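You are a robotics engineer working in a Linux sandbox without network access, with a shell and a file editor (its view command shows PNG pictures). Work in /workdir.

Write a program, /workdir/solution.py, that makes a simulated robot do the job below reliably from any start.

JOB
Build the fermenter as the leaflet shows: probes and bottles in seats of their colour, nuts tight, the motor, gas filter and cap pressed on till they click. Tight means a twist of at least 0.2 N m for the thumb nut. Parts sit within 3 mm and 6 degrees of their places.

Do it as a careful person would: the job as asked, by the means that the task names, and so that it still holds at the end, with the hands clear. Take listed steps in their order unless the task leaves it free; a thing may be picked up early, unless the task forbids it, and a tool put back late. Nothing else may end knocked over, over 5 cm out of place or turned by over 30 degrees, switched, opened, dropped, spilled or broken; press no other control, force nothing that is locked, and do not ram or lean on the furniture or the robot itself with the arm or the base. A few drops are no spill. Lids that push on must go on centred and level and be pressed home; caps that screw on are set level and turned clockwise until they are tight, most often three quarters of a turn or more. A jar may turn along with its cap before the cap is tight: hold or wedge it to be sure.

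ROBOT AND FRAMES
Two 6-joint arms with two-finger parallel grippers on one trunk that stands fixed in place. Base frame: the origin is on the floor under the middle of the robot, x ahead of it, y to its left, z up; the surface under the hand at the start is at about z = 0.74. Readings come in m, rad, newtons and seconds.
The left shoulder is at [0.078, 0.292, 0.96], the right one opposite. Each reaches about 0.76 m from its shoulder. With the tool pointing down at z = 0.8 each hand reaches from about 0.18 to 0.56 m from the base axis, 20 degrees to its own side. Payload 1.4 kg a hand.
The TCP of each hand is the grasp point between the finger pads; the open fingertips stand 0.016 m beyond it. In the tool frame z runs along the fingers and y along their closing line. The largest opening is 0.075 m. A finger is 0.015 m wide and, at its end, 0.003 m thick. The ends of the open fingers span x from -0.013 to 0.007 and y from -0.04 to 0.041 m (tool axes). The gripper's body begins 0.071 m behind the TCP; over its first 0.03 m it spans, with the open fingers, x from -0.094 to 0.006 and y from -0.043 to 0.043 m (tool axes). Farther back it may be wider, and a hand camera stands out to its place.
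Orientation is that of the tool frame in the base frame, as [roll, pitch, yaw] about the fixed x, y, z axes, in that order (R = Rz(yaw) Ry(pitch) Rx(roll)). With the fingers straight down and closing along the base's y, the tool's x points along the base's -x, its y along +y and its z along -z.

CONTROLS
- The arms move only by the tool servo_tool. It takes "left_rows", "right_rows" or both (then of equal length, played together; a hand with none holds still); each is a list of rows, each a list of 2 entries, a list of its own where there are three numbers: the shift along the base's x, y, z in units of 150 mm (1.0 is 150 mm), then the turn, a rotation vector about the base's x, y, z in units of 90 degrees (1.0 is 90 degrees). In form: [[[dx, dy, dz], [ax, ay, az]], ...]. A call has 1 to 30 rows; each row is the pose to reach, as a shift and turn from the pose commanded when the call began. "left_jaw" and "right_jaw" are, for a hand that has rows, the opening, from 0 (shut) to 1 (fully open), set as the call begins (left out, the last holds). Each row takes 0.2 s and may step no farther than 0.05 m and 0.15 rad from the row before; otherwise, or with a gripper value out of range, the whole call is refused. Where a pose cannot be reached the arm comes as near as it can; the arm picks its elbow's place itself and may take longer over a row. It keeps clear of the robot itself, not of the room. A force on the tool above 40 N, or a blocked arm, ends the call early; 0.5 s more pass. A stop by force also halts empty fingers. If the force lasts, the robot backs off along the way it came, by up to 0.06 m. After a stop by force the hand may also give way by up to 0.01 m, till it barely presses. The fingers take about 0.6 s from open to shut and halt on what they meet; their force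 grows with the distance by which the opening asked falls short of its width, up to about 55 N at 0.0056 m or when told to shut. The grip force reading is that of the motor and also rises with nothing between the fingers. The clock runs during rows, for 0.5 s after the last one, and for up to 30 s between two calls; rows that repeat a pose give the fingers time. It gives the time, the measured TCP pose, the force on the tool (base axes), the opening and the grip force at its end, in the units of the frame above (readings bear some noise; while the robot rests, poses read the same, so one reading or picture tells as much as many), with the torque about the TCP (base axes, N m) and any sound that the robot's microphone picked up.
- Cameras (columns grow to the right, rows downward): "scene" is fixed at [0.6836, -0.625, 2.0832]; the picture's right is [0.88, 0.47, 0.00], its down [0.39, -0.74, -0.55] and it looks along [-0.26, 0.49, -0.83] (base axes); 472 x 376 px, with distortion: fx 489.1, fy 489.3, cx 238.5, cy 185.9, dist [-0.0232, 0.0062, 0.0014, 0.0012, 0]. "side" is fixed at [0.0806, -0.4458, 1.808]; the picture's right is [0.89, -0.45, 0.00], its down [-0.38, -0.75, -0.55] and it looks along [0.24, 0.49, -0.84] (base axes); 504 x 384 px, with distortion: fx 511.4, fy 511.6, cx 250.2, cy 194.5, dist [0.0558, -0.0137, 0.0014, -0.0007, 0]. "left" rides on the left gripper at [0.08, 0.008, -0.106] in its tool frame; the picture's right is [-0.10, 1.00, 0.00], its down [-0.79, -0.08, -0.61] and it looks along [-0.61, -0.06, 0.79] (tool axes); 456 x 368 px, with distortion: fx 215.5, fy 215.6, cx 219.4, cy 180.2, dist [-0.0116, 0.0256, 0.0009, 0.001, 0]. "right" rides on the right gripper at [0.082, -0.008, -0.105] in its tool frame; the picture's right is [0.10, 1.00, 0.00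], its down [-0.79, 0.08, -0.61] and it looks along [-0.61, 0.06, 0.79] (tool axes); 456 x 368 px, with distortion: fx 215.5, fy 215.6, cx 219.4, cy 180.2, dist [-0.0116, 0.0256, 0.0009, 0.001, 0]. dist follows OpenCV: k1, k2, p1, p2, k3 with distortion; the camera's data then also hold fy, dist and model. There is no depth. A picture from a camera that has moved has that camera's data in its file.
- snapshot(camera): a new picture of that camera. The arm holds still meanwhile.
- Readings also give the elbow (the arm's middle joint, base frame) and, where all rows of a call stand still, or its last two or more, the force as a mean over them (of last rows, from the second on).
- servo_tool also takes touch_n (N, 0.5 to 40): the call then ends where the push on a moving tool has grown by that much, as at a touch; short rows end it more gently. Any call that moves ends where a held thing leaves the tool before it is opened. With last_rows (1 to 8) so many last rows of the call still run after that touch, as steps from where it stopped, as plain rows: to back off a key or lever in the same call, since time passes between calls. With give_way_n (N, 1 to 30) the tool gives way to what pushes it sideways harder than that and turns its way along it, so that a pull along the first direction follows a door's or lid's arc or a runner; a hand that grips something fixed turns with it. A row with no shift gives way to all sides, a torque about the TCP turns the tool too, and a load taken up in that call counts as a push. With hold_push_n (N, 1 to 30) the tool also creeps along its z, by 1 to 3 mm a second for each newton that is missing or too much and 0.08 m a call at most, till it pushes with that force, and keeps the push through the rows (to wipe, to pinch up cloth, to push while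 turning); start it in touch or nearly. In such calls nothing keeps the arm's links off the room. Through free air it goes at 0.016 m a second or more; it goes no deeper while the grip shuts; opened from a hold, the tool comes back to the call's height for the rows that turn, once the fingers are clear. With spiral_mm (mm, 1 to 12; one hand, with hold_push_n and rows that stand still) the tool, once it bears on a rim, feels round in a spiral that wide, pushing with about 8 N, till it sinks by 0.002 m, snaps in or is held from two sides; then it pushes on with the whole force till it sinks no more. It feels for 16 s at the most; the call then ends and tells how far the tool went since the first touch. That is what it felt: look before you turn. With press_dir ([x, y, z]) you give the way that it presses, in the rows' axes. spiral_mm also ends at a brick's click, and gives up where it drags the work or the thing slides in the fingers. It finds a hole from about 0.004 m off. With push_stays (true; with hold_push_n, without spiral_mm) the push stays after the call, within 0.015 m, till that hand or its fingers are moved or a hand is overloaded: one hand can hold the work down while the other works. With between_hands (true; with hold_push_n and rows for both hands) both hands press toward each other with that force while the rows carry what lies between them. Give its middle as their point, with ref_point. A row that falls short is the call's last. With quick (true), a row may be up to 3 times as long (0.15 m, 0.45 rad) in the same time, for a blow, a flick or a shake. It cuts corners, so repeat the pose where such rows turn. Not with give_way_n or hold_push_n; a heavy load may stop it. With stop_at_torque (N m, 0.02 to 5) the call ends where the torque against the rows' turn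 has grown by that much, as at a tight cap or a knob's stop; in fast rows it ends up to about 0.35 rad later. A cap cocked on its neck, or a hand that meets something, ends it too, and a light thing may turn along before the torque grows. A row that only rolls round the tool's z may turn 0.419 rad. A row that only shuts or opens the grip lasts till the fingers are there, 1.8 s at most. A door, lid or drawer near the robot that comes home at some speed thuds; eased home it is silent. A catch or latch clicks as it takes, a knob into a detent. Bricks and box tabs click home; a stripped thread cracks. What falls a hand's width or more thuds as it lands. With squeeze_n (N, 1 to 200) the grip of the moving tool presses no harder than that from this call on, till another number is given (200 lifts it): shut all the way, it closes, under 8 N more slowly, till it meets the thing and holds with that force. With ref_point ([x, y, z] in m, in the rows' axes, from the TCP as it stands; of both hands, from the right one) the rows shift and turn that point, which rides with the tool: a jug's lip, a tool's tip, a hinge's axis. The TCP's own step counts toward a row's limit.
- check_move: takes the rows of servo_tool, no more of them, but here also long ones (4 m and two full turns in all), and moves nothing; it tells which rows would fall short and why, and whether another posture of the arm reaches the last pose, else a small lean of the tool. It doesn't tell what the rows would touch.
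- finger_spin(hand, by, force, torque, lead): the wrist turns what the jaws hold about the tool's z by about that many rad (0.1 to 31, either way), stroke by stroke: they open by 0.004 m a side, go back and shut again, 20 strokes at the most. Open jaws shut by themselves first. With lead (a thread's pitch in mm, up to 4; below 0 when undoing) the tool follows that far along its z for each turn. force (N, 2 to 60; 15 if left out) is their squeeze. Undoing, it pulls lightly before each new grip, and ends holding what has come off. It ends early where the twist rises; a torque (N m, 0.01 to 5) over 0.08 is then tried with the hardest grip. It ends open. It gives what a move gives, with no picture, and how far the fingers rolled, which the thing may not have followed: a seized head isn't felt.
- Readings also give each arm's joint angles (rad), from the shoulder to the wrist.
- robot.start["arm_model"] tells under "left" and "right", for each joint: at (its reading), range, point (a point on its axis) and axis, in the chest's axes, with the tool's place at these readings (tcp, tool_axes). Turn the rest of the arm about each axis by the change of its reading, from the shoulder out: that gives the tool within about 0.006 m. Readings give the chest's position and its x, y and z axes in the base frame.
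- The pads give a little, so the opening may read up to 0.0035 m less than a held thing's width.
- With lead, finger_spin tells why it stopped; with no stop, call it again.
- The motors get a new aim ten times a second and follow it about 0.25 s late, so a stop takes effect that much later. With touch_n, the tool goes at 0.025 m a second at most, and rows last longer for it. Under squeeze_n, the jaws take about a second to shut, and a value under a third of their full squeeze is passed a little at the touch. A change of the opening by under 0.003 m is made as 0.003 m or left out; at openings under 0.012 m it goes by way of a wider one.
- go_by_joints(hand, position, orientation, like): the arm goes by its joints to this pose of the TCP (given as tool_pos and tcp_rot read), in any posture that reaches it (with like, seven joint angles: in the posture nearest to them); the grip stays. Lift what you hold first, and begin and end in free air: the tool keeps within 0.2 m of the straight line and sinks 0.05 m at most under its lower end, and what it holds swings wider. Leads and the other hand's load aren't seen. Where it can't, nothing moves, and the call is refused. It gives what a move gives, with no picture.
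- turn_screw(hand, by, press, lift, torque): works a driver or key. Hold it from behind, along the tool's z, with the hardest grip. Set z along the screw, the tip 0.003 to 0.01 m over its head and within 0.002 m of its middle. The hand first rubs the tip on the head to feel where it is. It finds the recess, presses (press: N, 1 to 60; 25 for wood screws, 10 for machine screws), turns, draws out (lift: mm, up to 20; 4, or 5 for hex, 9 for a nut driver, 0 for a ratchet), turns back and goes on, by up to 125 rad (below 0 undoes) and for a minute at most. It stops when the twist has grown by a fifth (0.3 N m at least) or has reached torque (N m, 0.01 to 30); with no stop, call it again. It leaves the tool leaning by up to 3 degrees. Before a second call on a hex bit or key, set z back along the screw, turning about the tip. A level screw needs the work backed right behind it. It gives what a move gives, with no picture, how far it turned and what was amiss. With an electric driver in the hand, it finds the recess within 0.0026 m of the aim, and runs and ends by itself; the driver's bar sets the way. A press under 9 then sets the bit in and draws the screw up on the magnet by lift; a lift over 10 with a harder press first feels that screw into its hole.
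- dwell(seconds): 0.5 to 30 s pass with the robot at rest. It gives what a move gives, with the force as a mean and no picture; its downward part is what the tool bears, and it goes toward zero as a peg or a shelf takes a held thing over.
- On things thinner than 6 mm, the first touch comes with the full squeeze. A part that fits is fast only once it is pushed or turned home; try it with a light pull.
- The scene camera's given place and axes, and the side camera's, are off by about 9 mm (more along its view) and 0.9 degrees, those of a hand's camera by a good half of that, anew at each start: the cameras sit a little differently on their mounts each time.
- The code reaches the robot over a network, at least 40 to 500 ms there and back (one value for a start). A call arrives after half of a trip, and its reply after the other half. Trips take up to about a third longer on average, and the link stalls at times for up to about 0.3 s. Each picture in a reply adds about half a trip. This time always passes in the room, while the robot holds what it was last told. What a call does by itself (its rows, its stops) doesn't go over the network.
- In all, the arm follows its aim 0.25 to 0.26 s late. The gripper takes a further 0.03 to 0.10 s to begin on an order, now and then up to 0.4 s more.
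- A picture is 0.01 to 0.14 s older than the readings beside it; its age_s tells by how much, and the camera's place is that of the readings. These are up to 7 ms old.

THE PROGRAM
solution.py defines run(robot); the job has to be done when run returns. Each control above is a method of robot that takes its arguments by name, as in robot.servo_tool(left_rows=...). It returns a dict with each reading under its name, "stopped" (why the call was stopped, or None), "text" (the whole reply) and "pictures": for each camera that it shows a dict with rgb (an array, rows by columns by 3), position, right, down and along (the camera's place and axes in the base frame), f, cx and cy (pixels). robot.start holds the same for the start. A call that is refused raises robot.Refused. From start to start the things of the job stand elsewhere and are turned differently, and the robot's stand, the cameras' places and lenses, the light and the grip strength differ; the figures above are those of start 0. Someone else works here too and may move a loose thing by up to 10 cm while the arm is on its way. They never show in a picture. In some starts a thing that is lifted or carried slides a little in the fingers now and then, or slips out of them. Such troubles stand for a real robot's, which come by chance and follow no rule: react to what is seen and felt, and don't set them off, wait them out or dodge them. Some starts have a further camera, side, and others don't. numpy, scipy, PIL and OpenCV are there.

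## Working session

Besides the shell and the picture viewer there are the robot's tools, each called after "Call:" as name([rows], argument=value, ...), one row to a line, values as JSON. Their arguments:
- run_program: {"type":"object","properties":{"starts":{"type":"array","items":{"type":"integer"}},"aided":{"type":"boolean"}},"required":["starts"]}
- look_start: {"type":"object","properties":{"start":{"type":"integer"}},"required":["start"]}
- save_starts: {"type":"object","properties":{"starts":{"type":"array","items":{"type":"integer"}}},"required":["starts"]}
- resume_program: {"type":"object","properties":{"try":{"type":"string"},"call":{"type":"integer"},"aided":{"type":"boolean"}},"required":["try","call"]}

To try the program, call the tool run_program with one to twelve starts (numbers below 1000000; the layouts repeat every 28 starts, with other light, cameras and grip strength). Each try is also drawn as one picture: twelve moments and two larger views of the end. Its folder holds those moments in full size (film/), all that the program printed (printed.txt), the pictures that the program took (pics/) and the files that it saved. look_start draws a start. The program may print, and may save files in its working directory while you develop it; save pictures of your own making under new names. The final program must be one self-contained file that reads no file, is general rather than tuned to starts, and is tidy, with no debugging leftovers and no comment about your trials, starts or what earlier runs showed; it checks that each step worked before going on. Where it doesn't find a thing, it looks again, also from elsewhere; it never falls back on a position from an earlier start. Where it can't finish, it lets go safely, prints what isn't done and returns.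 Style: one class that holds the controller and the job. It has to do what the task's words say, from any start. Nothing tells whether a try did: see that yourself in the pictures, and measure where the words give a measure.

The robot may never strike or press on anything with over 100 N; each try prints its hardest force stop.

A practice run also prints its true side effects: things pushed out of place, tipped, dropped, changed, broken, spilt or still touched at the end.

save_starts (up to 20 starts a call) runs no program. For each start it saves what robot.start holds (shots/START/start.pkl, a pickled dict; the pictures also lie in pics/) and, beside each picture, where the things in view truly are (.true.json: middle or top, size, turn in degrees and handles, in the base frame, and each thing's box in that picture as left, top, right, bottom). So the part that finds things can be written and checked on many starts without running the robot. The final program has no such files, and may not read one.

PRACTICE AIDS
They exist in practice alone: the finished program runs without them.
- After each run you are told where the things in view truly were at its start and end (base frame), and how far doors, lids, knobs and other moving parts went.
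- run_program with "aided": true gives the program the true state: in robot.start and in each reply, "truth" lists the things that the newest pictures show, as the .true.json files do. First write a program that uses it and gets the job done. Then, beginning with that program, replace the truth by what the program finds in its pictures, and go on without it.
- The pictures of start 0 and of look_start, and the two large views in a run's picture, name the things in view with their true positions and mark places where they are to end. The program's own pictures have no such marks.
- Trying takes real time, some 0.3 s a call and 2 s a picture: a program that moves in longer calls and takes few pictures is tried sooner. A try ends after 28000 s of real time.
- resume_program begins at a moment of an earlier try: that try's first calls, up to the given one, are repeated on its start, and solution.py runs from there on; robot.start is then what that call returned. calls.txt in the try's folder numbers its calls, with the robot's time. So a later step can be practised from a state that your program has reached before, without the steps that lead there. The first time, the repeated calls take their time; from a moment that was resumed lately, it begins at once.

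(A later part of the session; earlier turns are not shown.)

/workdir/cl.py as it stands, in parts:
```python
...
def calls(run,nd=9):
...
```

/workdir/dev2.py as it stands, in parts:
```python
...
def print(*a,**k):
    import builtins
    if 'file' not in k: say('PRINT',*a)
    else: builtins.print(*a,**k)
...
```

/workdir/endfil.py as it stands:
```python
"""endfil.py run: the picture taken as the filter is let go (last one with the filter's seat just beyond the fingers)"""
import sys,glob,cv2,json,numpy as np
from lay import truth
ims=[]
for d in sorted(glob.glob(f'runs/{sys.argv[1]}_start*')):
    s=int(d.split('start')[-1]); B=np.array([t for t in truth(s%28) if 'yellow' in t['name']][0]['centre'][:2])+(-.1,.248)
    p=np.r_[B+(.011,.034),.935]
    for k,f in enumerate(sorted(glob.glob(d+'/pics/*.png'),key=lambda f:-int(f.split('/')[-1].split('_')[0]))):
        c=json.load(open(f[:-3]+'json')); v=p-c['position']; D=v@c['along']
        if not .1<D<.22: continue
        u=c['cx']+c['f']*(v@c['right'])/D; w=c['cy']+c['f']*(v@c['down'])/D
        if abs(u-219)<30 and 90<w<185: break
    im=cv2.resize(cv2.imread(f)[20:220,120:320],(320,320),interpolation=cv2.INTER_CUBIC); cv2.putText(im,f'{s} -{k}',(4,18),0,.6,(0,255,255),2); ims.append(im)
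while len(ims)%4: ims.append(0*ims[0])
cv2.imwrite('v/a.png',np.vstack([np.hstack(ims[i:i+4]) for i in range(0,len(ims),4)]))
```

Call:
run_program(starts=[1096,1097,1098,1099,1100,1101,1102,1103,1104,1105,1106,1107])

```text
start 1096: the program ran to its end; ended at 1638 s after 867 calls; force stops 0; side effects: none; picture: runs/051_start1096/film.png
truly, at the start (base frame, m): culture vessel middle [0.489, 0.331, 0.792], turned -120.0 degrees; baffle cage middle [0.493, 0.497, 0.784], turned 39.0 degrees; sealing ring middle [0.296, 0.349, 0.748], turned -86.0 degrees; fermenter head middle [0.301, 0.543, 0.755], turned 71.0 degrees; stirrer middle [0.529, -0.026, 0.812], turned -62.0 degrees; blue acidity probe middle [0.481, -0.238, 0.83], turned -90.0 degrees; yellow temperature probe middle [0.481, -0.148, 0.83], turned -90.0 degrees; black sampling tube middle [0.481, -0.328, 0.823], turned -90.0 degrees; green gas tube middle [0.481, -0.193, 0.827], turned -90.0 degrees; red condenser middle [0.481, -0.283, 0.886], turned -90.0 degrees; acid bottle middle [0.378, -0.365, 0.778], turned -60.0 degrees; alkali bottle middle [0.57, -0.167, 0.778], turned 56.0 degrees; inoculum vial middle [0.227, -0.32, 0.772], turned -15.0 degrees; thumb nut middle [0.361, -0.168, 0.749], turned -84.0 degrees; thumb nut middle [0.314, -0.308, 0.749], turned 108.0 degrees; thumb nut middle [0.207, 0.039, 0.749], turned 129.0 degrees
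truly, at the end (base frame, m): culture vessel middle [0.382, 0.1, 0.807], turned 166.0 degrees; baffle cage middle [0.382, 0.1, 0.804], turned -21.0 degrees; sealing ring middle [0.381, 0.1, 0.856], turned -100.0 degrees; fermenter head middle [0.395, 0.1, 0.879], turned -90.0 degrees; stirrer middle [0.381, 0.1, 0.854], turned -32.0 degrees; blue acidity probe middle [0.352, 0.121, 0.856], turned -120.0 degrees; yellow temperature probe middle [0.352, 0.079, 0.856], turned -105.0 degrees; black sampling tube middle [0.393, 0.066, 0.849], turned -60.0 degrees; green gas tube middle [0.393, 0.134, 0.853], turned -46.0 degrees; red condenser middle [0.417, 0.1, 0.912], turned -76.0 degrees; acid bottle middle [0.435, 0.21, 0.793], turned -135.0 degrees; alkali bottle middle [0.435, -0.01, 0.793], turned 55.0 degrees; inoculum vial middle [0.316, -0.013, 0.787], turned 165.0 degrees; thumb nut middle [0.354, 0.173, 0.883], turned -62.0 degrees; thumb nut middle [0.459, 0.1, 0.883], turned 46.0 degrees; thumb nut middle [0.354, 0.027, 0.883], turned 1.0 degrees
The fermenter is built.

start 1097: the program ran to its end; ended at 1641 s after 866 calls; force stops 0; side effects: none; picture: runs/051_start1097/film.png
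truly, at the start (base frame, m): culture vessel middle [0.454, 0.294, 0.792], turned -85.0 degrees; baffle cage middle [0.612, 0.344, 0.784], turned 141.0 degrees; sealing ring middle [0.259, 0.324, 0.748], turned -95.0 degrees; fermenter head middle [0.278, 0.523, 0.755], turned -127.0 degrees; stirrer middle [0.512, -0.381, 0.812], turned -19.0 degrees; blue acidity probe middle [0.431, -0.288, 0.83], turned -90.0 degrees; yellow temperature probe middle [0.431, -0.198, 0.83], turned -90.0 degrees; black sampling tube middle [0.431, -0.378, 0.823], turned -90.0 degrees; green gas tube middle [0.431, -0.243, 0.827], turned -90.0 degrees; red condenser middle [0.431, -0.333, 0.886], turned -90.0 degrees; acid bottle middle [0.257, -0.13, 0.778], turned 4.0 degrees; alkali bottle middle [0.572, -0.317, 0.778], turned 139.0 degrees; inoculum vial middle [0.367, -0.386, 0.772], turned 7.0 degrees; thumb nut middle [0.508, -0.26, 0.749], turned -148.0 degrees; thumb nut middle [0.352, -0.186, 0.749], turned 4.0 degrees; thumb nut middle [0.33, -0.26, 0.749], turned 178.0 degrees
truly, at the end (base frame, m): culture vessel middle [0.33, 0.05, 0.807], turned -175.0 degrees; baffle cage middle [0.33, 0.051, 0.804], turned 19.0 degrees; sealing ring middle [0.331, 0.049, 0.856], turned 160.0 degrees; fermenter head middle [0.344, 0.05, 0.879], turned -90.0 degrees; stirrer middle [0.33, 0.05, 0.854], turned 41.0 degrees; blue acidity probe middle [0.302, 0.071, 0.856], turned -91.0 degrees; yellow temperature probe middle [0.302, 0.028, 0.856], turned -60.0 degrees; black sampling tube middle [0.342, 0.015, 0.849], turned -45.0 degrees; green gas tube middle [0.341, 0.084, 0.853], turned -30.0 degrees; red condenser middle [0.366, 0.05, 0.912], turned 15.0 degrees; acid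 bottle middle [0.386, 0.159, 0.793], turned 48.0 degrees; alkali bottle middle [0.385, -0.06, 0.793], turned 169.0 degrees; inoculum vial middle [0.265, -0.063, 0.787], turned 68.0 degrees; thumb nut middle [0.304, -0.023, 0.883], turned -45.0 degrees; thumb nut middle [0.409, 0.05, 0.883], turned -16.0 degrees; thumb nut middle [0.304, 0.123, 0.883], turned -43.0 degrees
green tube: it can't be put there as it is held
The fermenter is built.

start 1098: the program ran to its end; ended at 1716 s after 875 calls; force stops 0; side effects: none; picture: runs/051_start1098/film.png
truly, at the start (base frame, m): culture vessel middle [0.438, 0.307, 0.792], turned -75.0 degrees; baffle cage middle [0.439, 0.462, 0.784], turned -88.0 degrees; sealing ring middle [0.22, 0.291, 0.748], turned -100.0 degrees; fermenter head middle [0.236, 0.481, 0.755], turned 170.0 degrees; stirrer middle [0.266, -0.501, 0.812], turned 166.0 degrees; blue acidity probe middle [0.431, -0.288, 0.83], turned -90.0 degrees; yellow temperature probe middle [0.431, -0.198, 0.83], turned -90.0 degrees; black sampling tube middle [0.431, -0.378, 0.823], turned -90.0 degrees; green gas tube middle [0.431, -0.243, 0.827], turned -90.0 degrees; red condenser middle [0.431, -0.333, 0.886], turned -90.0 degrees; acid bottle middle [0.276, -0.406, 0.778], turned 20.0 degrees; alkali bottle middle [0.33, -0.517, 0.778], turned 161.0 degrees; inoculum vial middle [0.342, -0.238, 0.772], turned -171.0 degrees; thumb nut middle [0.217, -0.259, 0.749], turned 15.0 degrees; thumb nut middle [0.266, -0.14, 0.749], turned 58.0 degrees; thumb nut middle [0.34, -0.189, 0.749], turned 178.0 degrees
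truly, at the end (base frame, m): culture vessel middle [0.331, 0.05, 0.808], turned -151.0 degrees; baffle cage middle [0.332, 0.051, 0.804], turned -148.0 degrees; sealing ring middle [0.332, 0.052, 0.856], turned 139.0 degrees; fermenter head middle [0.344, 0.05, 0.879], turned -90.0 degrees; stirrer middle [0.33, 0.05, 0.854], turned -103.0 degrees; blue acidity probe middle [0.302, 0.072, 0.856], turned 73.0 degrees; yellow temperature probe middle [0.302, 0.029, 0.856], turned -105.0 degrees; black sampling tube middle [0.341, 0.016, 0.849], turned -45.0 degrees; green gas tube middle [0.341, 0.085, 0.853], turned -46.0 degrees; red condenser middle [0.366, 0.05, 0.912], turned 14.0 degrees; acid bottle middle [0.385, 0.16, 0.793], turned 66.0 degrees; alkali bottle middle [0.385, -0.06, 0.793], turned 162.0 degrees; inoculum vial middle [0.266, -0.063, 0.787], turned 10.0 degrees; thumb nut middle [0.304, -0.023, 0.883], turned -71.0 degrees; thumb nut middle [0.409, 0.05, 0.883], turned 9.0 degrees; thumb nut middle [0.304, 0.123, 0.883], turned 10.0 degrees
head: it is not where it was
The fermenter is built.

start 1099: the program ran to its end; ended at 2479 s after 1202 calls; force stops 0; side effects: none; picture: runs/051_start1099/film.png
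truly, at the start (base frame, m): culture vessel middle [0.539, 0.449, 0.792], turned -122.0 degrees; baffle cage middle [0.653, 0.65, 0.784], turned 149.0 degrees; sealing ring middle [0.353, 0.476, 0.748], turned -104.0 degrees; fermenter head middle [0.347, 0.749, 0.755], turned -71.0 degrees; stirrer middle [0.409, 0.016, 0.812], turned 19.0 degrees; blue acidity probe middle [0.531, -0.138, 0.83], turned -90.0 degrees; yellow temperature probe middle [0.531, -0.048, 0.83], turned -90.0 degrees; black sampling tube middle [0.531, -0.228, 0.823], turned -90.0 degrees; green gas tube middle [0.531, -0.093, 0.827], turned -90.0 degrees; red condenser middle [0.531, -0.183, 0.886], turned -90.0 degrees; acid bottle middle [0.45, -0.213, 0.778], turned 146.0 degrees; alkali bottle middle [0.629, -0.229, 0.778], turned -144.0 degrees; inoculum vial middle [0.325, -0.037, 0.772], turned -61.0 degrees; thumb nut middle [0.26, 0.215, 0.749], turned -177.0 degrees; thumb nut middle [0.577, -0.116, 0.749], turned -50.0 degrees; thumb nut middle [0.305, -0.285, 0.749], turned -178.0 degrees
truly, at the end (base frame, m): culture vessel middle [0.431, 0.201, 0.807], turned -164.0 degrees; baffle cage middle [0.43, 0.2, 0.804], turned 91.0 degrees; sealing ring middle [0.431, 0.201, 0.856], turned -104.0 degrees; fermenter head middle [0.444, 0.201, 0.879], turned -90.0 degrees; stirrer middle [0.43, 0.201, 0.854], turned 33.0 degrees; blue acidity probe middle [0.402, 0.221, 0.856], turned -61.0 degrees; yellow temperature probe middle [0.401, 0.179, 0.856], turned -13.0 degrees; black sampling tube middle [0.442, 0.166, 0.849], turned -79.0 degrees; green gas tube middle [0.442, 0.234, 0.853], turned 30.0 degrees; red condenser middle [0.467, 0.201, 0.912], turned -76.0 degrees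; acid bottle middle [0.486, 0.311, 0.793], turned 146.0 degrees; alkali bottle middle [0.486, 0.09, 0.793], turned -129.0 degrees; inoculum vial middle [0.366, 0.087, 0.787], turned -46.0 degrees; thumb nut middle [0.509, 0.2, 0.883], turned -87.0 degrees; thumb nut middle [0.404, 0.127, 0.883], turned -69.0 degrees; thumb nut middle [0.404, 0.273, 0.883], turned 161.0 degrees
nut: it is not where it was
Not done: nut

start 1100: the program ran to its end; ended at 1910 s after 965 calls; force stops 0; side effects: none; picture: runs/051_start1100/film.png
truly, at the start (base frame, m): culture vessel middle [0.43, 0.337, 0.792], turned -66.0 degrees; baffle cage middle [0.467, 0.523, 0.784], turned 173.0 degrees; sealing ring middle [0.217, 0.345, 0.748], turned -95.0 degrees; fermenter head middle [0.261, 0.605, 0.755], turned -66.0 degrees; stirrer middle [0.273, -0.127, 0.812], turned 148.0 degrees; blue acidity probe middle [0.431, -0.238, 0.83], turned -90.0 degrees; yellow temperature probe middle [0.431, -0.148, 0.83], turned -90.0 degrees; black sampling tube middle [0.431, -0.328, 0.823], turned -90.0 degrees; green gas tube middle [0.431, -0.193, 0.827], turned -90.0 degrees; red condenser middle [0.431, -0.283, 0.886], turned -90.0 degrees; acid bottle middle [0.261, -0.298, 0.758], turned 109.0 degrees; alkali bottle middle [0.213, -0.384, 0.778], turned 62.0 degrees; inoculum vial middle [0.314, -0.197, 0.772], turned 27.0 degrees; thumb nut middle [0.186, 0.128, 0.749], turned -25.0 degrees; thumb nut middle [0.347, -0.13, 0.749], turned 47.0 degrees; thumb nut middle [0.336, -0.254, 0.749], turned -156.0 degrees
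truly, at the end (base frame, m): culture vessel middle [0.331, 0.099, 0.807], turned -141.0 degrees; baffle cage middle [0.331, 0.101, 0.804], turned 130.0 degrees; sealing ring middle [0.331, 0.098, 0.856], turned -78.0 degrees; fermenter head middle [0.344, 0.1, 0.879], turned -90.0 degrees; stirrer middle [0.33, 0.099, 0.854], turned 178.0 degrees; blue acidity probe middle [0.302, 0.121, 0.856], turned -77.0 degrees; yellow temperature probe middle [0.301, 0.079, 0.856], turned -76.0 degrees; black sampling tube middle [0.342, 0.066, 0.849], turned -61.0 degrees; green gas tube middle [0.342, 0.134, 0.853], turned -45.0 degrees; red condenser middle [0.366, 0.1, 0.912], turned -58.0 degrees; acid bottle middle [0.386, 0.21, 0.793], turned 5.0 degrees; alkali bottle middle [0.386, -0.01, 0.793], turned 47.0 degrees; inoculum vial middle [0.264, -0.013, 0.787], turned 59.0 degrees; thumb nut middle [0.304, 0.027, 0.883], turned -56.0 degrees; thumb nut middle [0.409, 0.1, 0.883], turned 41.0 degrees; thumb nut middle [0.304, 0.173, 0.883], turned -125.0 degrees
acid bottle: it does not show in the fingers as it should
The fermenter is built.

start 1101: the program ran to its end; ended at 1913 s after 926 calls; force stops 0; side effects: none; picture: runs/051_start1101/film.png
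truly, at the start (base frame, m): culture vessel middle [0.496, 0.329, 0.792], turned 16.0 degrees; baffle cage middle [0.555, 0.518, 0.784], turned -86.0 degrees; sealing ring middle [0.276, 0.329, 0.748], turned -90.0 degrees; fermenter head middle [0.313, 0.489, 0.755], turned 178.0 degrees; stirrer middle [0.57, 0.019, 0.812], turned 46.0 degrees; blue acidity probe middle [0.481, -0.238, 0.83], turned -90.0 degrees; yellow temperature probe middle [0.481, -0.148, 0.83], turned -90.0 degrees; black sampling tube middle [0.481, -0.328, 0.823], turned -90.0 degrees; green gas tube middle [0.481, -0.193, 0.827], turned -90.0 degrees; red condenser middle [0.481, -0.283, 0.886], turned -90.0 degrees; acid bottle middle [0.332, -0.292, 0.778], turned 76.0 degrees; alkali bottle middle [0.398, -0.322, 0.778], turned 12.0 degrees; inoculum vial middle [0.512, -0.024, 0.772], turned -57.0 degrees; thumb nut middle [0.231, -0.288, 0.749], turned -115.0 degrees; thumb nut middle [0.372, -0.173, 0.749], turned -63.0 degrees; thumb nut middle [0.258, -0.154, 0.749], turned -72.0 degrees
truly, at the end (base frame, m): culture vessel middle [0.382, 0.1, 0.807], turned -75.0 degrees; baffle cage middle [0.381, 0.103, 0.804], turned 167.0 degrees; sealing ring middle [0.381, 0.1, 0.856], turned 179.0 degrees; fermenter head middle [0.395, 0.099, 0.879], turned -90.0 degrees; stirrer middle [0.381, 0.1, 0.854], turned 45.0 degrees; blue acidity probe middle [0.352, 0.122, 0.856], turned -124.0 degrees; yellow temperature probe middle [0.352, 0.079, 0.856], turned -79.0 degrees; black sampling tube middle [0.392, 0.066, 0.849], turned -57.0 degrees; green gas tube middle [0.393, 0.134, 0.853], turned -34.0 degrees; red condenser middle [0.417, 0.1, 0.912], turned -58.0 degrees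; acid bottle middle [0.436, 0.211, 0.793], turned 91.0 degrees; alkali bottle middle [0.436, -0.011, 0.793], turned 57.0 degrees; inoculum vial middle [0.316, -0.013, 0.787], turned 138.0 degrees; thumb nut middle [0.354, 0.027, 0.883], turned -39.0 degrees; thumb nut middle [0.459, 0.1, 0.883], turned -85.0 degrees; thumb nut middle [0.354, 0.173, 0.883], turned -28.0 degrees
The fermenter is built.

start 1102: the program ran to its end; ended at 1670 s after 848 calls; force stops 0; side effects: none; picture: runs/051_start1102/film.png
truly, at the start (base frame, m): culture vessel middle [0.442, 0.272, 0.792], turned -83.0 degrees; baffle cage middle [0.596, 0.396, 0.784], turned 153.0 degrees; sealing ring middle [0.265, 0.298, 0.748], turned -93.0 degrees; fermenter head middle [0.356, 0.519, 0.755], turned -80.0 degrees; stirrer middle [0.358, -0.5, 0.812], turned -28.0 degrees; blue acidity probe middle [0.481, -0.288, 0.83], turned -90.0 degrees; yellow temperature probe middle [0.481, -0.198, 0.83], turned -90.0 degrees; black sampling tube middle [0.481, -0.378, 0.823], turned -90.0 degrees; green gas tube middle [0.481, -0.243, 0.827], turned -90.0 degrees; red condenser middle [0.481, -0.333, 0.886], turned -90.0 degrees; acid bottle middle [0.34, -0.214, 0.778], turned 100.0 degrees; alkali bottle middle [0.644, -0.437, 0.778], turned 168.0 degrees; inoculum vial middle [0.247, -0.415, 0.772], turned 105.0 degrees; thumb nut middle [0.265, -0.356, 0.749], turned -3.0 degrees; thumb nut middle [0.252, -0.059, 0.749], turned 156.0 degrees; thumb nut middle [0.34, -0.282, 0.749], turned -150.0 degrees
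truly, at the end (base frame, m): culture vessel middle [0.38, 0.05, 0.807], turned -158.0 degrees; baffle cage middle [0.38, 0.049, 0.804], turned 45.0 degrees; sealing ring middle [0.38, 0.05, 0.856], turned 176.0 degrees; fermenter head middle [0.394, 0.049, 0.879], turned -90.0 degrees; stirrer middle [0.381, 0.05, 0.854], turned 48.0 degrees; blue acidity probe middle [0.352, 0.071, 0.856], turned -75.0 degrees; yellow temperature probe middle [0.352, 0.028, 0.856], turned -105.0 degrees; black sampling tube middle [0.392, 0.015, 0.849], turned -44.0 degrees; green gas tube middle [0.392, 0.084, 0.853], turned -44.0 degrees; red condenser middle [0.417, 0.049, 0.912], turned 3.0 degrees; acid bottle middle [0.436, 0.16, 0.793], turned 130.0 degrees; alkali bottle middle [0.436, -0.061, 0.793], turned -132.0 degrees; inoculum vial middle [0.315, -0.064, 0.787], turned -60.0 degrees; thumb nut middle [0.354, 0.123, 0.883], turned 146.0 degrees; thumb nut middle [0.459, 0.05, 0.883], turned 119.0 degrees; thumb nut middle [0.354, -0.023, 0.883], turned -122.0 degrees
The fermenter is built.

start 1103: the program ran to its end; ended at 1990 s after 893 calls; force stops 0; side effects: none; picture: runs/051_start1103/film.png
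truly, at the start (base frame, m): culture vessel middle [0.564, 0.255, 0.792], turned -80.0 degrees; baffle cage middle [0.524, 0.439, 0.784], turned -18.0 degrees; sealing ring middle [0.372, 0.231, 0.748], turned -97.0 degrees; fermenter head middle [0.337, 0.396, 0.755], turned 178.0 degrees; stirrer middle [0.423, -0.38, 0.812], turned -147.0 degrees; blue acidity probe middle [0.531, -0.338, 0.83], turned -90.0 degrees; yellow temperature probe middle [0.531, -0.248, 0.83], turned -90.0 degrees; black sampling tube middle [0.531, -0.428, 0.823], turned -90.0 degrees; green gas tube middle [0.531, -0.293, 0.827], turned -90.0 degrees; red condenser middle [0.531, -0.383, 0.886], turned -90.0 degrees; acid bottle middle [0.431, -0.221, 0.778], turned 44.0 degrees; alkali bottle middle [0.66, -0.442, 0.778], turned -74.0 degrees; inoculum vial middle [0.253, -0.437, 0.772], turned -147.0 degrees; thumb nut middle [0.577, 0.084, 0.749], turned -150.0 degrees; thumb nut middle [0.285, -0.369, 0.749], turned -129.0 degrees; thumb nut middle [0.284, 0.051, 0.749], turned 116.0 degrees
truly, at the end (base frame, m): culture vessel middle [0.431, -0.001, 0.808], turned -139.0 degrees; baffle cage middle [0.431, 0.0, 0.804], turned -77.0 degrees; sealing ring middle [0.43, 0.0, 0.856], turned -124.0 degrees; fermenter head middle [0.444, 0.0, 0.879], turned -90.0 degrees; stirrer middle [0.43, 0.0, 0.854], turned -101.0 degrees; blue acidity probe middle [0.402, 0.022, 0.856], turned -60.0 degrees; yellow temperature probe middle [0.402, -0.02, 0.856], turned -60.0 degrees; black sampling tube middle [0.442, -0.034, 0.849], turned -46.0 degrees; green gas tube middle [0.442, 0.034, 0.853], turned -30.0 degrees; red condenser middle [0.467, 0.0, 0.912], turned -3.0 degrees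; acid bottle middle [0.486, 0.11, 0.793], turned 44.0 degrees; alkali bottle middle [0.487, -0.11, 0.793], turned -44.0 degrees; inoculum vial middle [0.364, -0.114, 0.787], turned 167.0 degrees; thumb nut middle [0.509, 0.0, 0.883], turned 40.0 degrees; thumb nut middle [0.404, 0.073, 0.884], turned 17.0 degrees; thumb nut middle [0.404, -0.073, 0.883], turned 71.0 degrees
ring: stopped in row 5 (left hand): the held thing left the tool; the commanded pose is now the measured one
nut: there is no room to try it again
The fermenter is built.

start 1104: the program ran to its end; ended at 1763 s after 880 calls; force stops 0; side effects: none; picture: runs/051_start1104/film.png
truly, at the start (base frame, m): culture vessel middle [0.486, 0.484, 0.792], turned -109.0 degrees; baffle cage middle [0.473, 0.671, 0.784], turned 97.0 degrees; sealing ring middle [0.291, 0.438, 0.748], turned -96.0 degrees; fermenter head middle [0.292, 0.608, 0.755], turned 176.0 degrees; stirrer middle [0.541, 0.245, 0.812], turned 30.0 degrees; blue acidity probe middle [0.481, -0.138, 0.83], turned -90.0 degrees; yellow temperature probe middle [0.481, -0.048, 0.83], turned -90.0 degrees; black sampling tube middle [0.481, -0.228, 0.823], turned -90.0 degrees; green gas tube middle [0.481, -0.093, 0.827], turned -90.0 degrees; red condenser middle [0.481, -0.183, 0.886], turned -90.0 degrees; acid bottle middle [0.229, -0.159, 0.778], turned -5.0 degrees; alkali bottle middle [0.246, 0.057, 0.778], turned 1.0 degrees; inoculum vial middle [0.46, -0.302, 0.772], turned -96.0 degrees; thumb nut middle [0.313, 0.019, 0.749], turned -28.0 degrees; thumb nut middle [0.286, -0.133, 0.749], turned -77.0 degrees; thumb nut middle [0.294, -0.258, 0.749], turned -12.0 degrees
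truly, at the end (base frame, m): culture vessel middle [0.382, 0.2, 0.807], turned -125.0 degrees; sealing ring middle [0.382, 0.2, 0.856], turned -112.0 degrees; fermenter head middle [0.394, 0.2, 0.879], turned -90.0 degrees; stirrer middle [0.38, 0.199, 0.854], turned 15.0 degrees; blue acidity probe middle [0.352, 0.221, 0.856], turned -91.0 degrees; yellow temperature probe middle [0.352, 0.178, 0.856], turned -3.0 degrees; black sampling tube middle [0.392, 0.166, 0.849], turned -31.0 degrees; green gas tube middle [0.392, 0.233, 0.853], turned 15.0 degrees; red condenser middle [0.417, 0.199, 0.912], turned -53.0 degrees; acid bottle middle [0.437, 0.31, 0.793], turned 26.0 degrees; alkali bottle middle [0.436, 0.09, 0.793], turned 61.0 degrees; inoculum vial middle [0.314, 0.087, 0.787], turned 144.0 degrees; thumb nut middle [0.459, 0.2, 0.883], turned -75.0 degrees; thumb nut middle [0.354, 0.273, 0.883], turned -143.0 degrees; thumb nut middle [0.354, 0.127, 0.883], turned -50.0 degrees; stirrer motor middle [0.381, 0.199, 0.945], turned -108.0 degrees
The fermenter is built.

start 1105: the program ran to its end; ended at 2066 s after 942 calls; force stops 0; side effects: none; picture: runs/051_start1105/film.png
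truly, at the start (base frame, m): culture vessel middle [0.448, 0.367, 0.792], turned -174.0 degrees; baffle cage middle [0.624, 0.523, 0.784], turned -142.0 degrees; sealing ring middle [0.274, 0.34, 0.748], turned -107.0 degrees; fermenter head middle [0.308, 0.604, 0.755], turned 2.0 degrees; stirrer middle [0.642, -0.273, 0.812], turned -129.0 degrees; blue acidity probe middle [0.481, -0.238, 0.83], turned -90.0 degrees; yellow temperature probe middle [0.481, -0.148, 0.83], turned -90.0 degrees; black sampling tube middle [0.481, -0.328, 0.823], turned -90.0 degrees; green gas tube middle [0.481, -0.193, 0.827], turned -90.0 degrees; red condenser middle [0.481, -0.283, 0.886], turned -90.0 degrees; acid bottle middle [0.33, -0.352, 0.778], turned 10.0 degrees; alkali bottle middle [0.219, 0.002, 0.778], turned 69.0 degrees; inoculum vial middle [0.622, -0.191, 0.772], turned -132.0 degrees; thumb nut middle [0.26, -0.186, 0.749], turned 120.0 degrees; thumb nut middle [0.338, -0.225, 0.749], turned -43.0 degrees; thumb nut middle [0.398, -0.233, 0.749], turned -14.0 degrees
truly, at the end (base frame, m): culture vessel middle [0.38, 0.099, 0.807], turned 111.0 degrees; baffle cage middle [0.381, 0.098, 0.804], turned 159.0 degrees; sealing ring middle [0.38, 0.099, 0.856], turned -108.0 degrees; fermenter head middle [0.394, 0.1, 0.879], turned -90.0 degrees; stirrer middle [0.38, 0.101, 0.854], turned -100.0 degrees; blue acidity probe middle [0.352, 0.121, 0.856], turned -135.0 degrees; yellow temperature probe middle [0.351, 0.079, 0.856], turned -105.0 degrees; black sampling tube middle [0.392, 0.066, 0.849], turned -120.0 degrees; green gas tube middle [0.392, 0.135, 0.853], turned -44.0 degrees; red condenser middle [0.416, 0.101, 0.912], turned -91.0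 degrees; acid bottle middle [0.436, 0.209, 0.793], turned 131.0 degrees; alkali bottle middle [0.436, -0.009, 0.793], turned 69.0 degrees; inoculum vial middle [0.315, -0.013, 0.787], turned -146.0 degrees; thumb nut middle [0.354, 0.027, 0.883], turned 50.0 degrees; thumb nut middle [0.459, 0.1, 0.883], turned -88.0 degrees; thumb nut middle [0.354, 0.173, 0.883], turned 43.0 degrees
The fermenter is built.

start 1106: the program ran to its end; ended at 1884 s after 879 calls; force stops 0; side effects: none; picture: runs/051_start1106/film.png
truly, at the start (base frame, m): culture vessel middle [0.434, 0.316, 0.792], turned 170.0 degrees; baffle cage middle [0.595, 0.377, 0.784], turned 92.0 degrees; sealing ring middle [0.246, 0.335, 0.748], turned -87.0 degrees; fermenter head middle [0.284, 0.502, 0.755], turned -176.0 degrees; stirrer middle [0.507, 0.043, 0.812], turned 110.0 degrees; blue acidity probe middle [0.431, -0.238, 0.83], turned -90.0 degrees; yellow temperature probe middle [0.431, -0.148, 0.83], turned -90.0 degrees; black sampling tube middle [0.431, -0.328, 0.823], turned -90.0 degrees; green gas tube middle [0.431, -0.193, 0.827], turned -90.0 degrees; red condenser middle [0.431, -0.283, 0.886], turned -90.0 degrees; acid bottle middle [0.213, -0.285, 0.778], turned -174.0 degrees; alkali bottle middle [0.289, -0.404, 0.778], turned -35.0 degrees; inoculum vial middle [0.282, -0.168, 0.772], turned -86.0 degrees; thumb nut middle [0.232, -0.096, 0.749], turned 0.0 degrees; thumb nut middle [0.324, -0.103, 0.749], turned 69.0 degrees; thumb nut middle [0.203, -0.038, 0.749], turned 169.0 degrees
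truly, at the end (base frame, m): culture vessel middle [0.331, 0.1, 0.807], turned 94.0 degrees; baffle cage middle [0.331, 0.1, 0.804], turned -13.0 degrees; sealing ring middle [0.332, 0.098, 0.856], turned -86.0 degrees; fermenter head middle [0.344, 0.1, 0.879], turned -91.0 degrees; stirrer middle [0.331, 0.1, 0.854], turned 94.0 degrees; blue acidity probe middle [0.302, 0.122, 0.856], turned -77.0 degrees; yellow temperature probe middle [0.302, 0.079, 0.856], turned -106.0 degrees; black sampling tube middle [0.342, 0.066, 0.849], turned -61.0 degrees; green gas tube middle [0.343, 0.135, 0.853], turned -45.0 degrees; red condenser middle [0.367, 0.1, 0.912], turned 0.0 degrees; acid bottle middle [0.385, 0.21, 0.793], turned -114.0 degrees; alkali bottle middle [0.385, -0.01, 0.793], turned -35.0 degrees; inoculum vial middle [0.265, -0.012, 0.787], turned 154.0 degrees; thumb nut middle [0.409, 0.1, 0.883], turned -16.0 degrees; thumb nut middle [0.304, 0.173, 0.883], turned 133.0 degrees; thumb nut middle [0.304, 0.027, 0.883], turned 53.0 degrees
The fermenter is built.

start 1107: the program ran to its end; ended at 1835 s after 846 calls; force stops 0; side effects: none; picture: runs/051_start1107/film.png
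truly, at the start (base frame, m): culture vessel middle [0.415, 0.245, 0.792], turned 18.0 degrees; baffle cage middle [0.497, 0.409, 0.784], turned -170.0 degrees; sealing ring middle [0.223, 0.227, 0.748], turned -92.0 degrees; fermenter head middle [0.248, 0.479, 0.755], turned 81.0 degrees; stirrer middle [0.212, -0.188, 0.756], turned 53.0 degrees; blue acidity probe middle [0.431, -0.338, 0.83], turned -90.0 degrees; yellow temperature probe middle [0.431, -0.248, 0.83], turned -90.0 degrees; black sampling tube middle [0.431, -0.428, 0.823], turned -90.0 degrees; green gas tube middle [0.431, -0.293, 0.827], turned -90.0 degrees; red condenser middle [0.431, -0.383, 0.886], turned -90.0 degrees; acid bottle middle [0.349, -0.214, 0.778], turned -85.0 degrees; alkali bottle middle [0.481, -0.509, 0.778], turned -91.0 degrees; inoculum vial middle [0.512, -0.032, 0.772], turned 146.0 degrees; thumb nut middle [0.321, -0.353, 0.749], turned -128.0 degrees; thumb nut middle [0.174, -0.275, 0.749], turned -42.0 degrees; thumb nut middle [0.282, -0.238, 0.749], turned 18.0 degrees
truly, at the end (base frame, m): culture vessel middle [0.332, -0.001, 0.807], turned -42.0 degrees; baffle cage middle [0.332, 0.001, 0.804], turned 146.0 degrees; sealing ring middle [0.332, -0.001, 0.856], turned -76.0 degrees; fermenter head middle [0.345, 0.0, 0.879], turned -90.0 degrees; stirrer middle [0.332, 0.0, 0.854], turned 7.0 degrees; blue acidity probe middle [0.302, 0.021, 0.856], turned -29.0 degrees; yellow temperature probe middle [0.303, -0.021, 0.856], turned -106.0 degrees; black sampling tube middle [0.342, -0.035, 0.849], turned -30.0 degrees; green gas tube middle [0.342, 0.034, 0.853], turned 30.0 degrees; red condenser middle [0.367, -0.001, 0.912], turned 22.0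 degrees; acid bottle middle [0.386, 0.11, 0.793], turned -85.0 degrees; alkali bottle middle [0.385, -0.11, 0.793], turned -1.0 degrees; inoculum vial middle [0.265, -0.112, 0.787], turned 146.0 degrees; thumb nut middle [0.409, 0.0, 0.883], turned 115.0 degrees; thumb nut middle [0.304, -0.073, 0.883], turned 48.0 degrees; thumb nut middle [0.304, 0.073, 0.883], turned -97.0 degrees
stirrer: it is not where it was
blue probe: it is not where it was
blue probe: it is not where it was
The fermenter is built.
```

```bash
cd /workdir; for d in runs/051_*; do echo -n "${d: -4}: "; awk '{if($4=="snapshot"){printf "%d ",n; n=0} else n++} END{print "| " n}' $d/calls.txt | rev | cut -d' ' -f1-11 | rev; done; awk '{if($4=="snapshot"){printf "%d ",n; n=0} else n++} END{print n}' runs/051_start1099/calls.txt; timeout 60 python endfil.py 051 | tail -3
```

```text
1096: 1097: 1098: 1099: 1100: 1101: 1102: 1103: 1104: 1105: 1106: 1107: 4 1 1 1 2 1 1 1 1 2 1 1 1 1 1 2 2 2 1 1 2 2 1 1 1 1 2 1 1 4 1 3 4 7 2 5 2 3 6 8 3 2 11 3 5 5 2 2 9 20 1 10 2 1 5 2 3 6 2 4 2 2 11 2 26 2 2 1 1 1 1 3 3 6 3 4 8 2 26 3 2 3 4 2 3 12 2 4 11 2 2 1 2 1 3 1 7 2 5 6 2 3 16 18 1 24 2 1 1 1 1 4 2 4 5 17 1 9 4 26 3 17 2 13 2 13 3 5 1 7 2 7 1 3 2 2 5 6 2 5 1 4 17 2 16 3 3 17 3 5 1 4 8 13 5 4 1 2 14 2 4 1 4 8 2 6 2 1 7 1 4 10 4 1 6 2 3 8 2 5 1 2 8 2 4 2 2 12 3 1 5 2 4 7 3 6 1 2 1 1 7 5 6 1 2 11 3 9 2 22 2 22 2 6 3
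bash: rev: command not found
bash: rev: command not found
bash: rev: command not found
bash: rev: command not found
bash: rev: command not found
bash: rev: command not found
bash: rev: command not found
bash: rev: command not found
bash: rev: command not found
bash: rev: command not found
bash: rev: command not found
bash: rev: command not found
bash: rev: command not found
bash: rev: command not found
bash: rev: command not found
bash: rev: command not found
bash: rev: command not found
bash: rev: command not found
bash: rev: command not found
bash: rev: command not found
bash: rev: command not found
bash: rev: command not found
bash: rev: command not found
bash: rev: command not found
```

View /workdir/v/a.png

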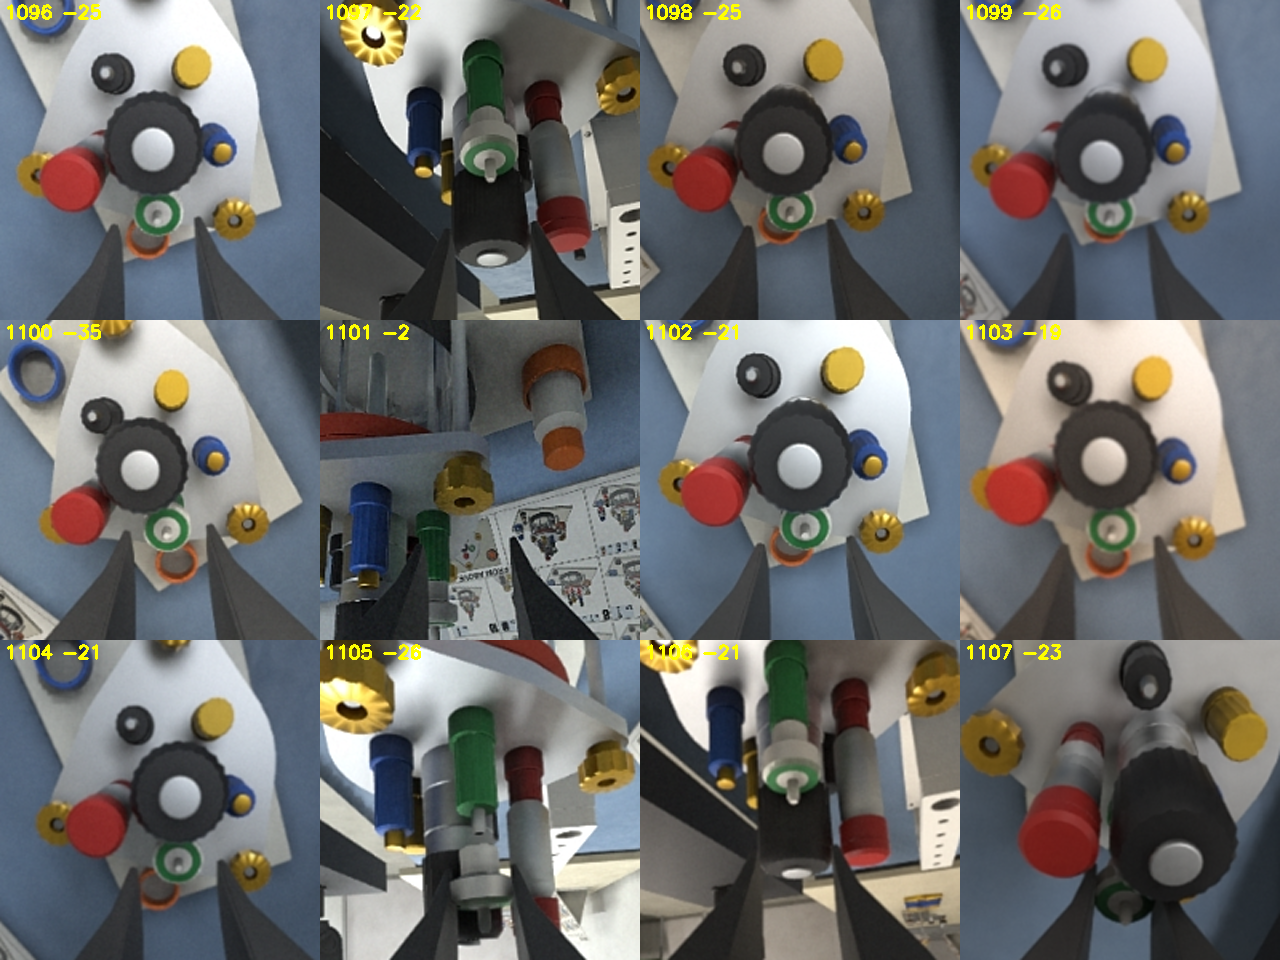

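Call:
run_program(starts=[1108,1109,1110,1111])

```text
start 1108: the program ran to its end; ended at 2042 s after 984 calls; force stops 0; side effects: none; picture: runs/052_start1108/film.png
truly, at the start (base frame, m): culture vessel middle [0.523, 0.4, 0.792], turned 6.0 degrees; baffle cage middle [0.538, 0.59, 0.784], turned 121.0 degrees; sealing ring middle [0.336, 0.369, 0.748], turned -86.0 degrees; fermenter head middle [0.327, 0.538, 0.755], turned 177.0 degrees; stirrer middle [0.578, 0.09, 0.812], turned 120.0 degrees; blue acidity probe middle [0.531, -0.188, 0.83], turned -90.0 degrees; yellow temperature probe middle [0.531, -0.098, 0.83], turned -90.0 degrees; black sampling tube middle [0.531, -0.278, 0.823], turned -90.0 degrees; green gas tube middle [0.531, -0.143, 0.827], turned -90.0 degrees; red condenser middle [0.531, -0.233, 0.886], turned -90.0 degrees; acid bottle middle [0.579, -0.373, 0.778], turned -110.0 degrees; alkali bottle middle [0.277, -0.143, 0.778], turned 73.0 degrees; inoculum vial middle [0.371, -0.201, 0.772], turned -70.0 degrees; thumb nut middle [0.643, -0.089, 0.749], turned 14.0 degrees; thumb nut middle [0.287, 0.046, 0.749], turned 74.0 degrees; thumb nut middle [0.419, -0.344, 0.749], turned 127.0 degrees
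truly, at the end (base frame, m): culture vessel middle [0.432, 0.149, 0.807], turned -68.0 degrees; baffle cage middle [0.431, 0.151, 0.804], turned 75.0 degrees; sealing ring middle [0.433, 0.148, 0.856], turned -116.0 degrees; fermenter head middle [0.445, 0.15, 0.879], turned -90.0 degrees; stirrer middle [0.431, 0.15, 0.854], turned 106.0 degrees; blue acidity probe middle [0.402, 0.172, 0.856], turned -33.0 degrees; yellow temperature probe middle [0.402, 0.129, 0.856], turned -57.0 degrees; black sampling tube middle [0.442, 0.116, 0.849], turned -12.0 degrees; green gas tube middle [0.442, 0.184, 0.853], turned -133.0 degrees; red condenser middle [0.467, 0.15, 0.912], turned -59.0 degrees; acid bottle middle [0.486, 0.259, 0.793], turned 116.0 degrees; alkali bottle middle [0.485, 0.039, 0.793], turned 57.0 degrees; inoculum vial middle [0.364, 0.037, 0.787], turned -39.0 degrees; thumb nut middle [0.404, 0.077, 0.883], turned 20.0 degrees; thumb nut middle [0.509, 0.15, 0.883], turned 47.0 degrees; thumb nut middle [0.404, 0.223, 0.883], turned -156.0 degrees
nut: it is not where it was
The fermenter is built.

start 1109: the program ran to its end; ended at 2153 s after 1068 calls; force stops 0; side effects: none; picture: runs/052_start1109/film.png
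truly, at the start (base frame, m): culture vessel middle [0.557, 0.312, 0.792], turned 176.0 degrees; baffle cage middle [0.673, 0.505, 0.784], turned -37.0 degrees; sealing ring middle [0.391, 0.329, 0.748], turned -167.0 degrees; fermenter head middle [0.393, 0.535, 0.755], turned 157.0 degrees; stirrer middle [0.661, -0.255, 0.812], turned 122.0 degrees; blue acidity probe middle [0.531, -0.238, 0.83], turned -90.0 degrees; yellow temperature probe middle [0.531, -0.148, 0.83], turned -90.0 degrees; black sampling tube middle [0.531, -0.328, 0.823], turned -90.0 degrees; green gas tube middle [0.531, -0.193, 0.827], turned -90.0 degrees; red condenser middle [0.531, -0.283, 0.886], turned -90.0 degrees; acid bottle middle [0.286, 0.039, 0.778], turned -160.0 degrees; alkali bottle middle [0.265, -0.364, 0.778], turned -83.0 degrees; inoculum vial middle [0.367, -0.084, 0.772], turned 3.0 degrees; thumb nut middle [0.437, -0.282, 0.749], turned 125.0 degrees; thumb nut middle [0.288, -0.272, 0.749], turned 110.0 degrees; thumb nut middle [0.27, -0.11, 0.749], turned -159.0 degrees
truly, at the end (base frame, m): culture vessel middle [0.432, 0.1, 0.807], turned 98.0 degrees; baffle cage middle [0.432, 0.1, 0.804], turned -78.0 degrees; sealing ring middle [0.431, 0.101, 0.856], turned 147.0 degrees; fermenter head middle [0.445, 0.101, 0.879], turned -90.0 degrees; stirrer middle [0.431, 0.101, 0.854], turned 137.0 degrees; blue acidity probe middle [0.402, 0.122, 0.856], turned -16.0 degrees; yellow temperature probe middle [0.402, 0.08, 0.856], turned -59.0 degrees; black sampling tube middle [0.442, 0.067, 0.849], turned -13.0 degrees; green gas tube middle [0.442, 0.134, 0.853], turned -46.0 degrees; red condenser middle [0.467, 0.101, 0.912], turned -73.0 degrees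; acid bottle middle [0.485, 0.21, 0.793], turned -85.0 degrees; alkali bottle middle [0.486, -0.009, 0.793], turned -22.0 degrees; inoculum vial middle [0.365, -0.013, 0.787], turned 18.0 degrees; thumb nut middle [0.404, 0.173, 0.883], turned 155.0 degrees; thumb nut middle [0.509, 0.1, 0.883], turned 90.0 degrees; thumb nut middle [0.404, 0.027, 0.883], turned -130.0 degrees
cage: it is not where it was
cage: the fingers do not feel it around them
head: stopped in row 12 (left hand): the held thing left the tool; the commanded pose is now the measured one
The fermenter is built.

start 1110: the program ran to its end; ended at 1902 s after 880 calls; force stops 0; side effects: none; picture: runs/052_start1110/film.png
truly, at the start (base frame, m): culture vessel middle [0.433, 0.468, 0.792], turned 164.0 degrees; baffle cage middle [0.449, 0.639, 0.784], turned -174.0 degrees; sealing ring middle [0.23, 0.431, 0.748], turned -85.0 degrees; fermenter head middle [0.238, 0.628, 0.755], turned -171.0 degrees; stirrer middle [0.488, 0.113, 0.812], turned 130.0 degrees; blue acidity probe middle [0.431, -0.138, 0.83], turned -90.0 degrees; yellow temperature probe middle [0.431, -0.048, 0.83], turned -90.0 degrees; black sampling tube middle [0.431, -0.228, 0.823], turned -90.0 degrees; green gas tube middle [0.431, -0.093, 0.827], turned -90.0 degrees; red condenser middle [0.431, -0.183, 0.886], turned -90.0 degrees; acid bottle middle [0.287, -0.062, 0.778], turned 45.0 degrees; alkali bottle middle [0.489, -0.027, 0.778], turned 31.0 degrees; inoculum vial middle [0.195, 0.072, 0.772], turned -17.0 degrees; thumb nut middle [0.195, 0.209, 0.749], turned 75.0 degrees; thumb nut middle [0.352, -0.07, 0.749], turned -110.0 degrees; thumb nut middle [0.179, -0.087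, 0.749], turned 59.0 degrees
truly, at the end (base frame, m): culture vessel middle [0.332, 0.201, 0.807], turned 73.0 degrees; baffle cage middle [0.332, 0.2, 0.804], turned 64.0 degrees; sealing ring middle [0.332, 0.2, 0.856], turned -114.0 degrees; fermenter head middle [0.344, 0.2, 0.879], turned -90.0 degrees; stirrer middle [0.33, 0.2, 0.854], turned 144.0 degrees; blue acidity probe middle [0.302, 0.222, 0.856], turned -61.0 degrees; yellow temperature probe middle [0.302, 0.179, 0.856], turned -1.0 degrees; black sampling tube middle [0.341, 0.167, 0.849], turned 0.0 degrees; green gas tube middle [0.342, 0.234, 0.853], turned 0.0 degrees; red condenser middle [0.367, 0.201, 0.912], turned -128.0 degrees; acid bottle middle [0.386, 0.309, 0.793], turned 90.0 degrees; alkali bottle middle [0.386, 0.089, 0.793], turned 92.0 degrees; inoculum vial middle [0.266, 0.087, 0.787], turned -77.0 degrees; thumb nut middle [0.304, 0.127, 0.883], turned -56.0 degrees; thumb nut middle [0.409, 0.2, 0.883], turned -90.0 degrees; stirrer motor middle [0.33, 0.2, 0.945], turned 25.0 degrees
head: the hand met something
nut: the fingers missed it
The fermenter is built.

start 1111: the program ran to its end; ended at 1943 s after 907 calls; force stops 0; side effects: none; picture: runs/052_start1111/film.png
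truly, at the start (base frame, m): culture vessel middle [0.438, 0.254, 0.792], turned 80.0 degrees; baffle cage middle [0.511, 0.443, 0.784], turned 92.0 degrees; sealing ring middle [0.253, 0.23, 0.748], turned 18.0 degrees; fermenter head middle [0.288, 0.472, 0.755], turned -178.0 degrees; stirrer middle [0.331, -0.534, 0.812], turned -15.0 degrees; blue acidity probe middle [0.431, -0.338, 0.83], turned -90.0 degrees; yellow temperature probe middle [0.431, -0.248, 0.83], turned -90.0 degrees; black sampling tube middle [0.431, -0.428, 0.823], turned -90.0 degrees; green gas tube middle [0.431, -0.293, 0.827], turned -90.0 degrees; red condenser middle [0.431, -0.383, 0.886], turned -90.0 degrees; acid bottle middle [0.252, -0.289, 0.778], turned 13.0 degrees; alkali bottle middle [0.232, -0.392, 0.778], turned 89.0 degrees; inoculum vial middle [0.317, -0.251, 0.772], turned 124.0 degrees; thumb nut middle [0.179, -0.076, 0.749], turned -118.0 degrees; thumb nut middle [0.244, -0.238, 0.749], turned -1.0 degrees; thumb nut middle [0.452, -0.548, 0.749], turned 118.0 degrees
truly, at the end (base frame, m): culture vessel middle [0.33, 0.0, 0.807], turned -9.0 degrees; baffle cage middle [0.331, 0.0, 0.804], turned 33.0 degrees; sealing ring middle [0.33, 0.001, 0.856], turned -73.0 degrees; fermenter head middle [0.344, 0.0, 0.879], turned -90.0 degrees; stirrer middle [0.33, 0.0, 0.854], turned 76.0 degrees; blue acidity probe middle [0.302, 0.021, 0.856], turned -46.0 degrees; yellow temperature probe middle [0.301, -0.021, 0.856], turned -106.0 degrees; black sampling tube middle [0.342, -0.034, 0.849], turned -30.0 degrees; green gas tube middle [0.342, 0.034, 0.853], turned 30.0 degrees; red condenser middle [0.366, 0.0, 0.912], turned 33.0 degrees; acid bottle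 middle [0.385, 0.11, 0.793], turned 74.0 degrees; alkali bottle middle [0.385, -0.11, 0.793], turned 105.0 degrees; inoculum vial middle [0.265, -0.114, 0.787], turned -42.0 degrees; thumb nut middle [0.304, 0.073, 0.883], turned 141.0 degrees; thumb nut middle [0.304, -0.073, 0.883], turned -75.0 degrees; thumb nut middle [0.409, 0.0, 0.883], turned 128.0 degrees
nut: the hand met something
nut: stopped in row 6 (right hand): the held thing left the tool; the commanded pose is now the measured one
nut: the fingers missed it
The fermenter is built.
```

```bash
cd /workdir; cmp solution.py runs/052_start1111/solution.py && cmp solution.py runs/051_start1096/solution.py && echo same; timeout 30 python - <<'E'
import glob,cv2,numpy as np
for d in sorted(glob.glob('runs/05[12]_*')):
    n=0;o=[]
    for l in open(d+'/calls.txt'):
        if 'snapshot' in l: o.append(n);n=0
        else: n+=1
    print(d[-4:],o[-6:])
rows=[]
for r in ('051_start1104','051_start1105','052_start1108','052_start1109','052_start1110','052_start1111'):
    P=sorted(glob.glob(f'runs/{r}/pics/*.png')); T=[]
    for k in (-5,-3,-1):
        T.append(cv2.resize(cv2.imread(P[k]),(310,250),interpolation=cv2.INTER_AREA))
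    F=cv2.imread(sorted(glob.glob(f'runs/{r}/film/*.png'))[-1]); S=[p for p in sorted(glob.glob(f'runs/{r}/film/*.png')) if 'scene' in p]
    if S: F=cv2.imread(S[-1])
    h,w=F.shape[:2]; T.append(cv2.resize(F[int(h*.22):int(h*.66),int(w*.28):int(w*.72)],(310,250),interpolation=cv2.INTER_CUBIC))
    R=np.hstack(T); cv2.putText(R,r[-4:],(3,18),0,.6,(0,255,255),2); rows.append(R)
cv2.imwrite('v/last6.png',np.vstack(rows))
E
timeout 30 python endfil.py 052 | tail -2
```

```text
same
1096 [4, 4, 1, 4, 1, 5]
1097 [3, 5, 1, 5, 2, 4]
1098 [3, 4, 1, 6, 2, 6]
1099 [2, 22, 2, 22, 2, 6]
1100 [3, 6, 1, 5, 2, 6]
1101 [3, 6, 1, 5, 2, 4]
1102 [4, 4, 1, 4, 1, 5]
1103 [3, 8, 3, 6, 2, 6]
1104 [4, 5, 1, 6, 3, 4]
1105 [3, 4, 1, 4, 2, 6]
1106 [3, 5, 1, 5, 2, 12]
1107 [3, 6, 2, 5, 2, 4]
1108 [4, 9, 1, 6, 2, 12]
1109 [3, 4, 1, 8, 2, 16]
1110 [3, 4, 1, 5, 3, 4]
1111 [2, 4, 2, 4, 2, 5]
```

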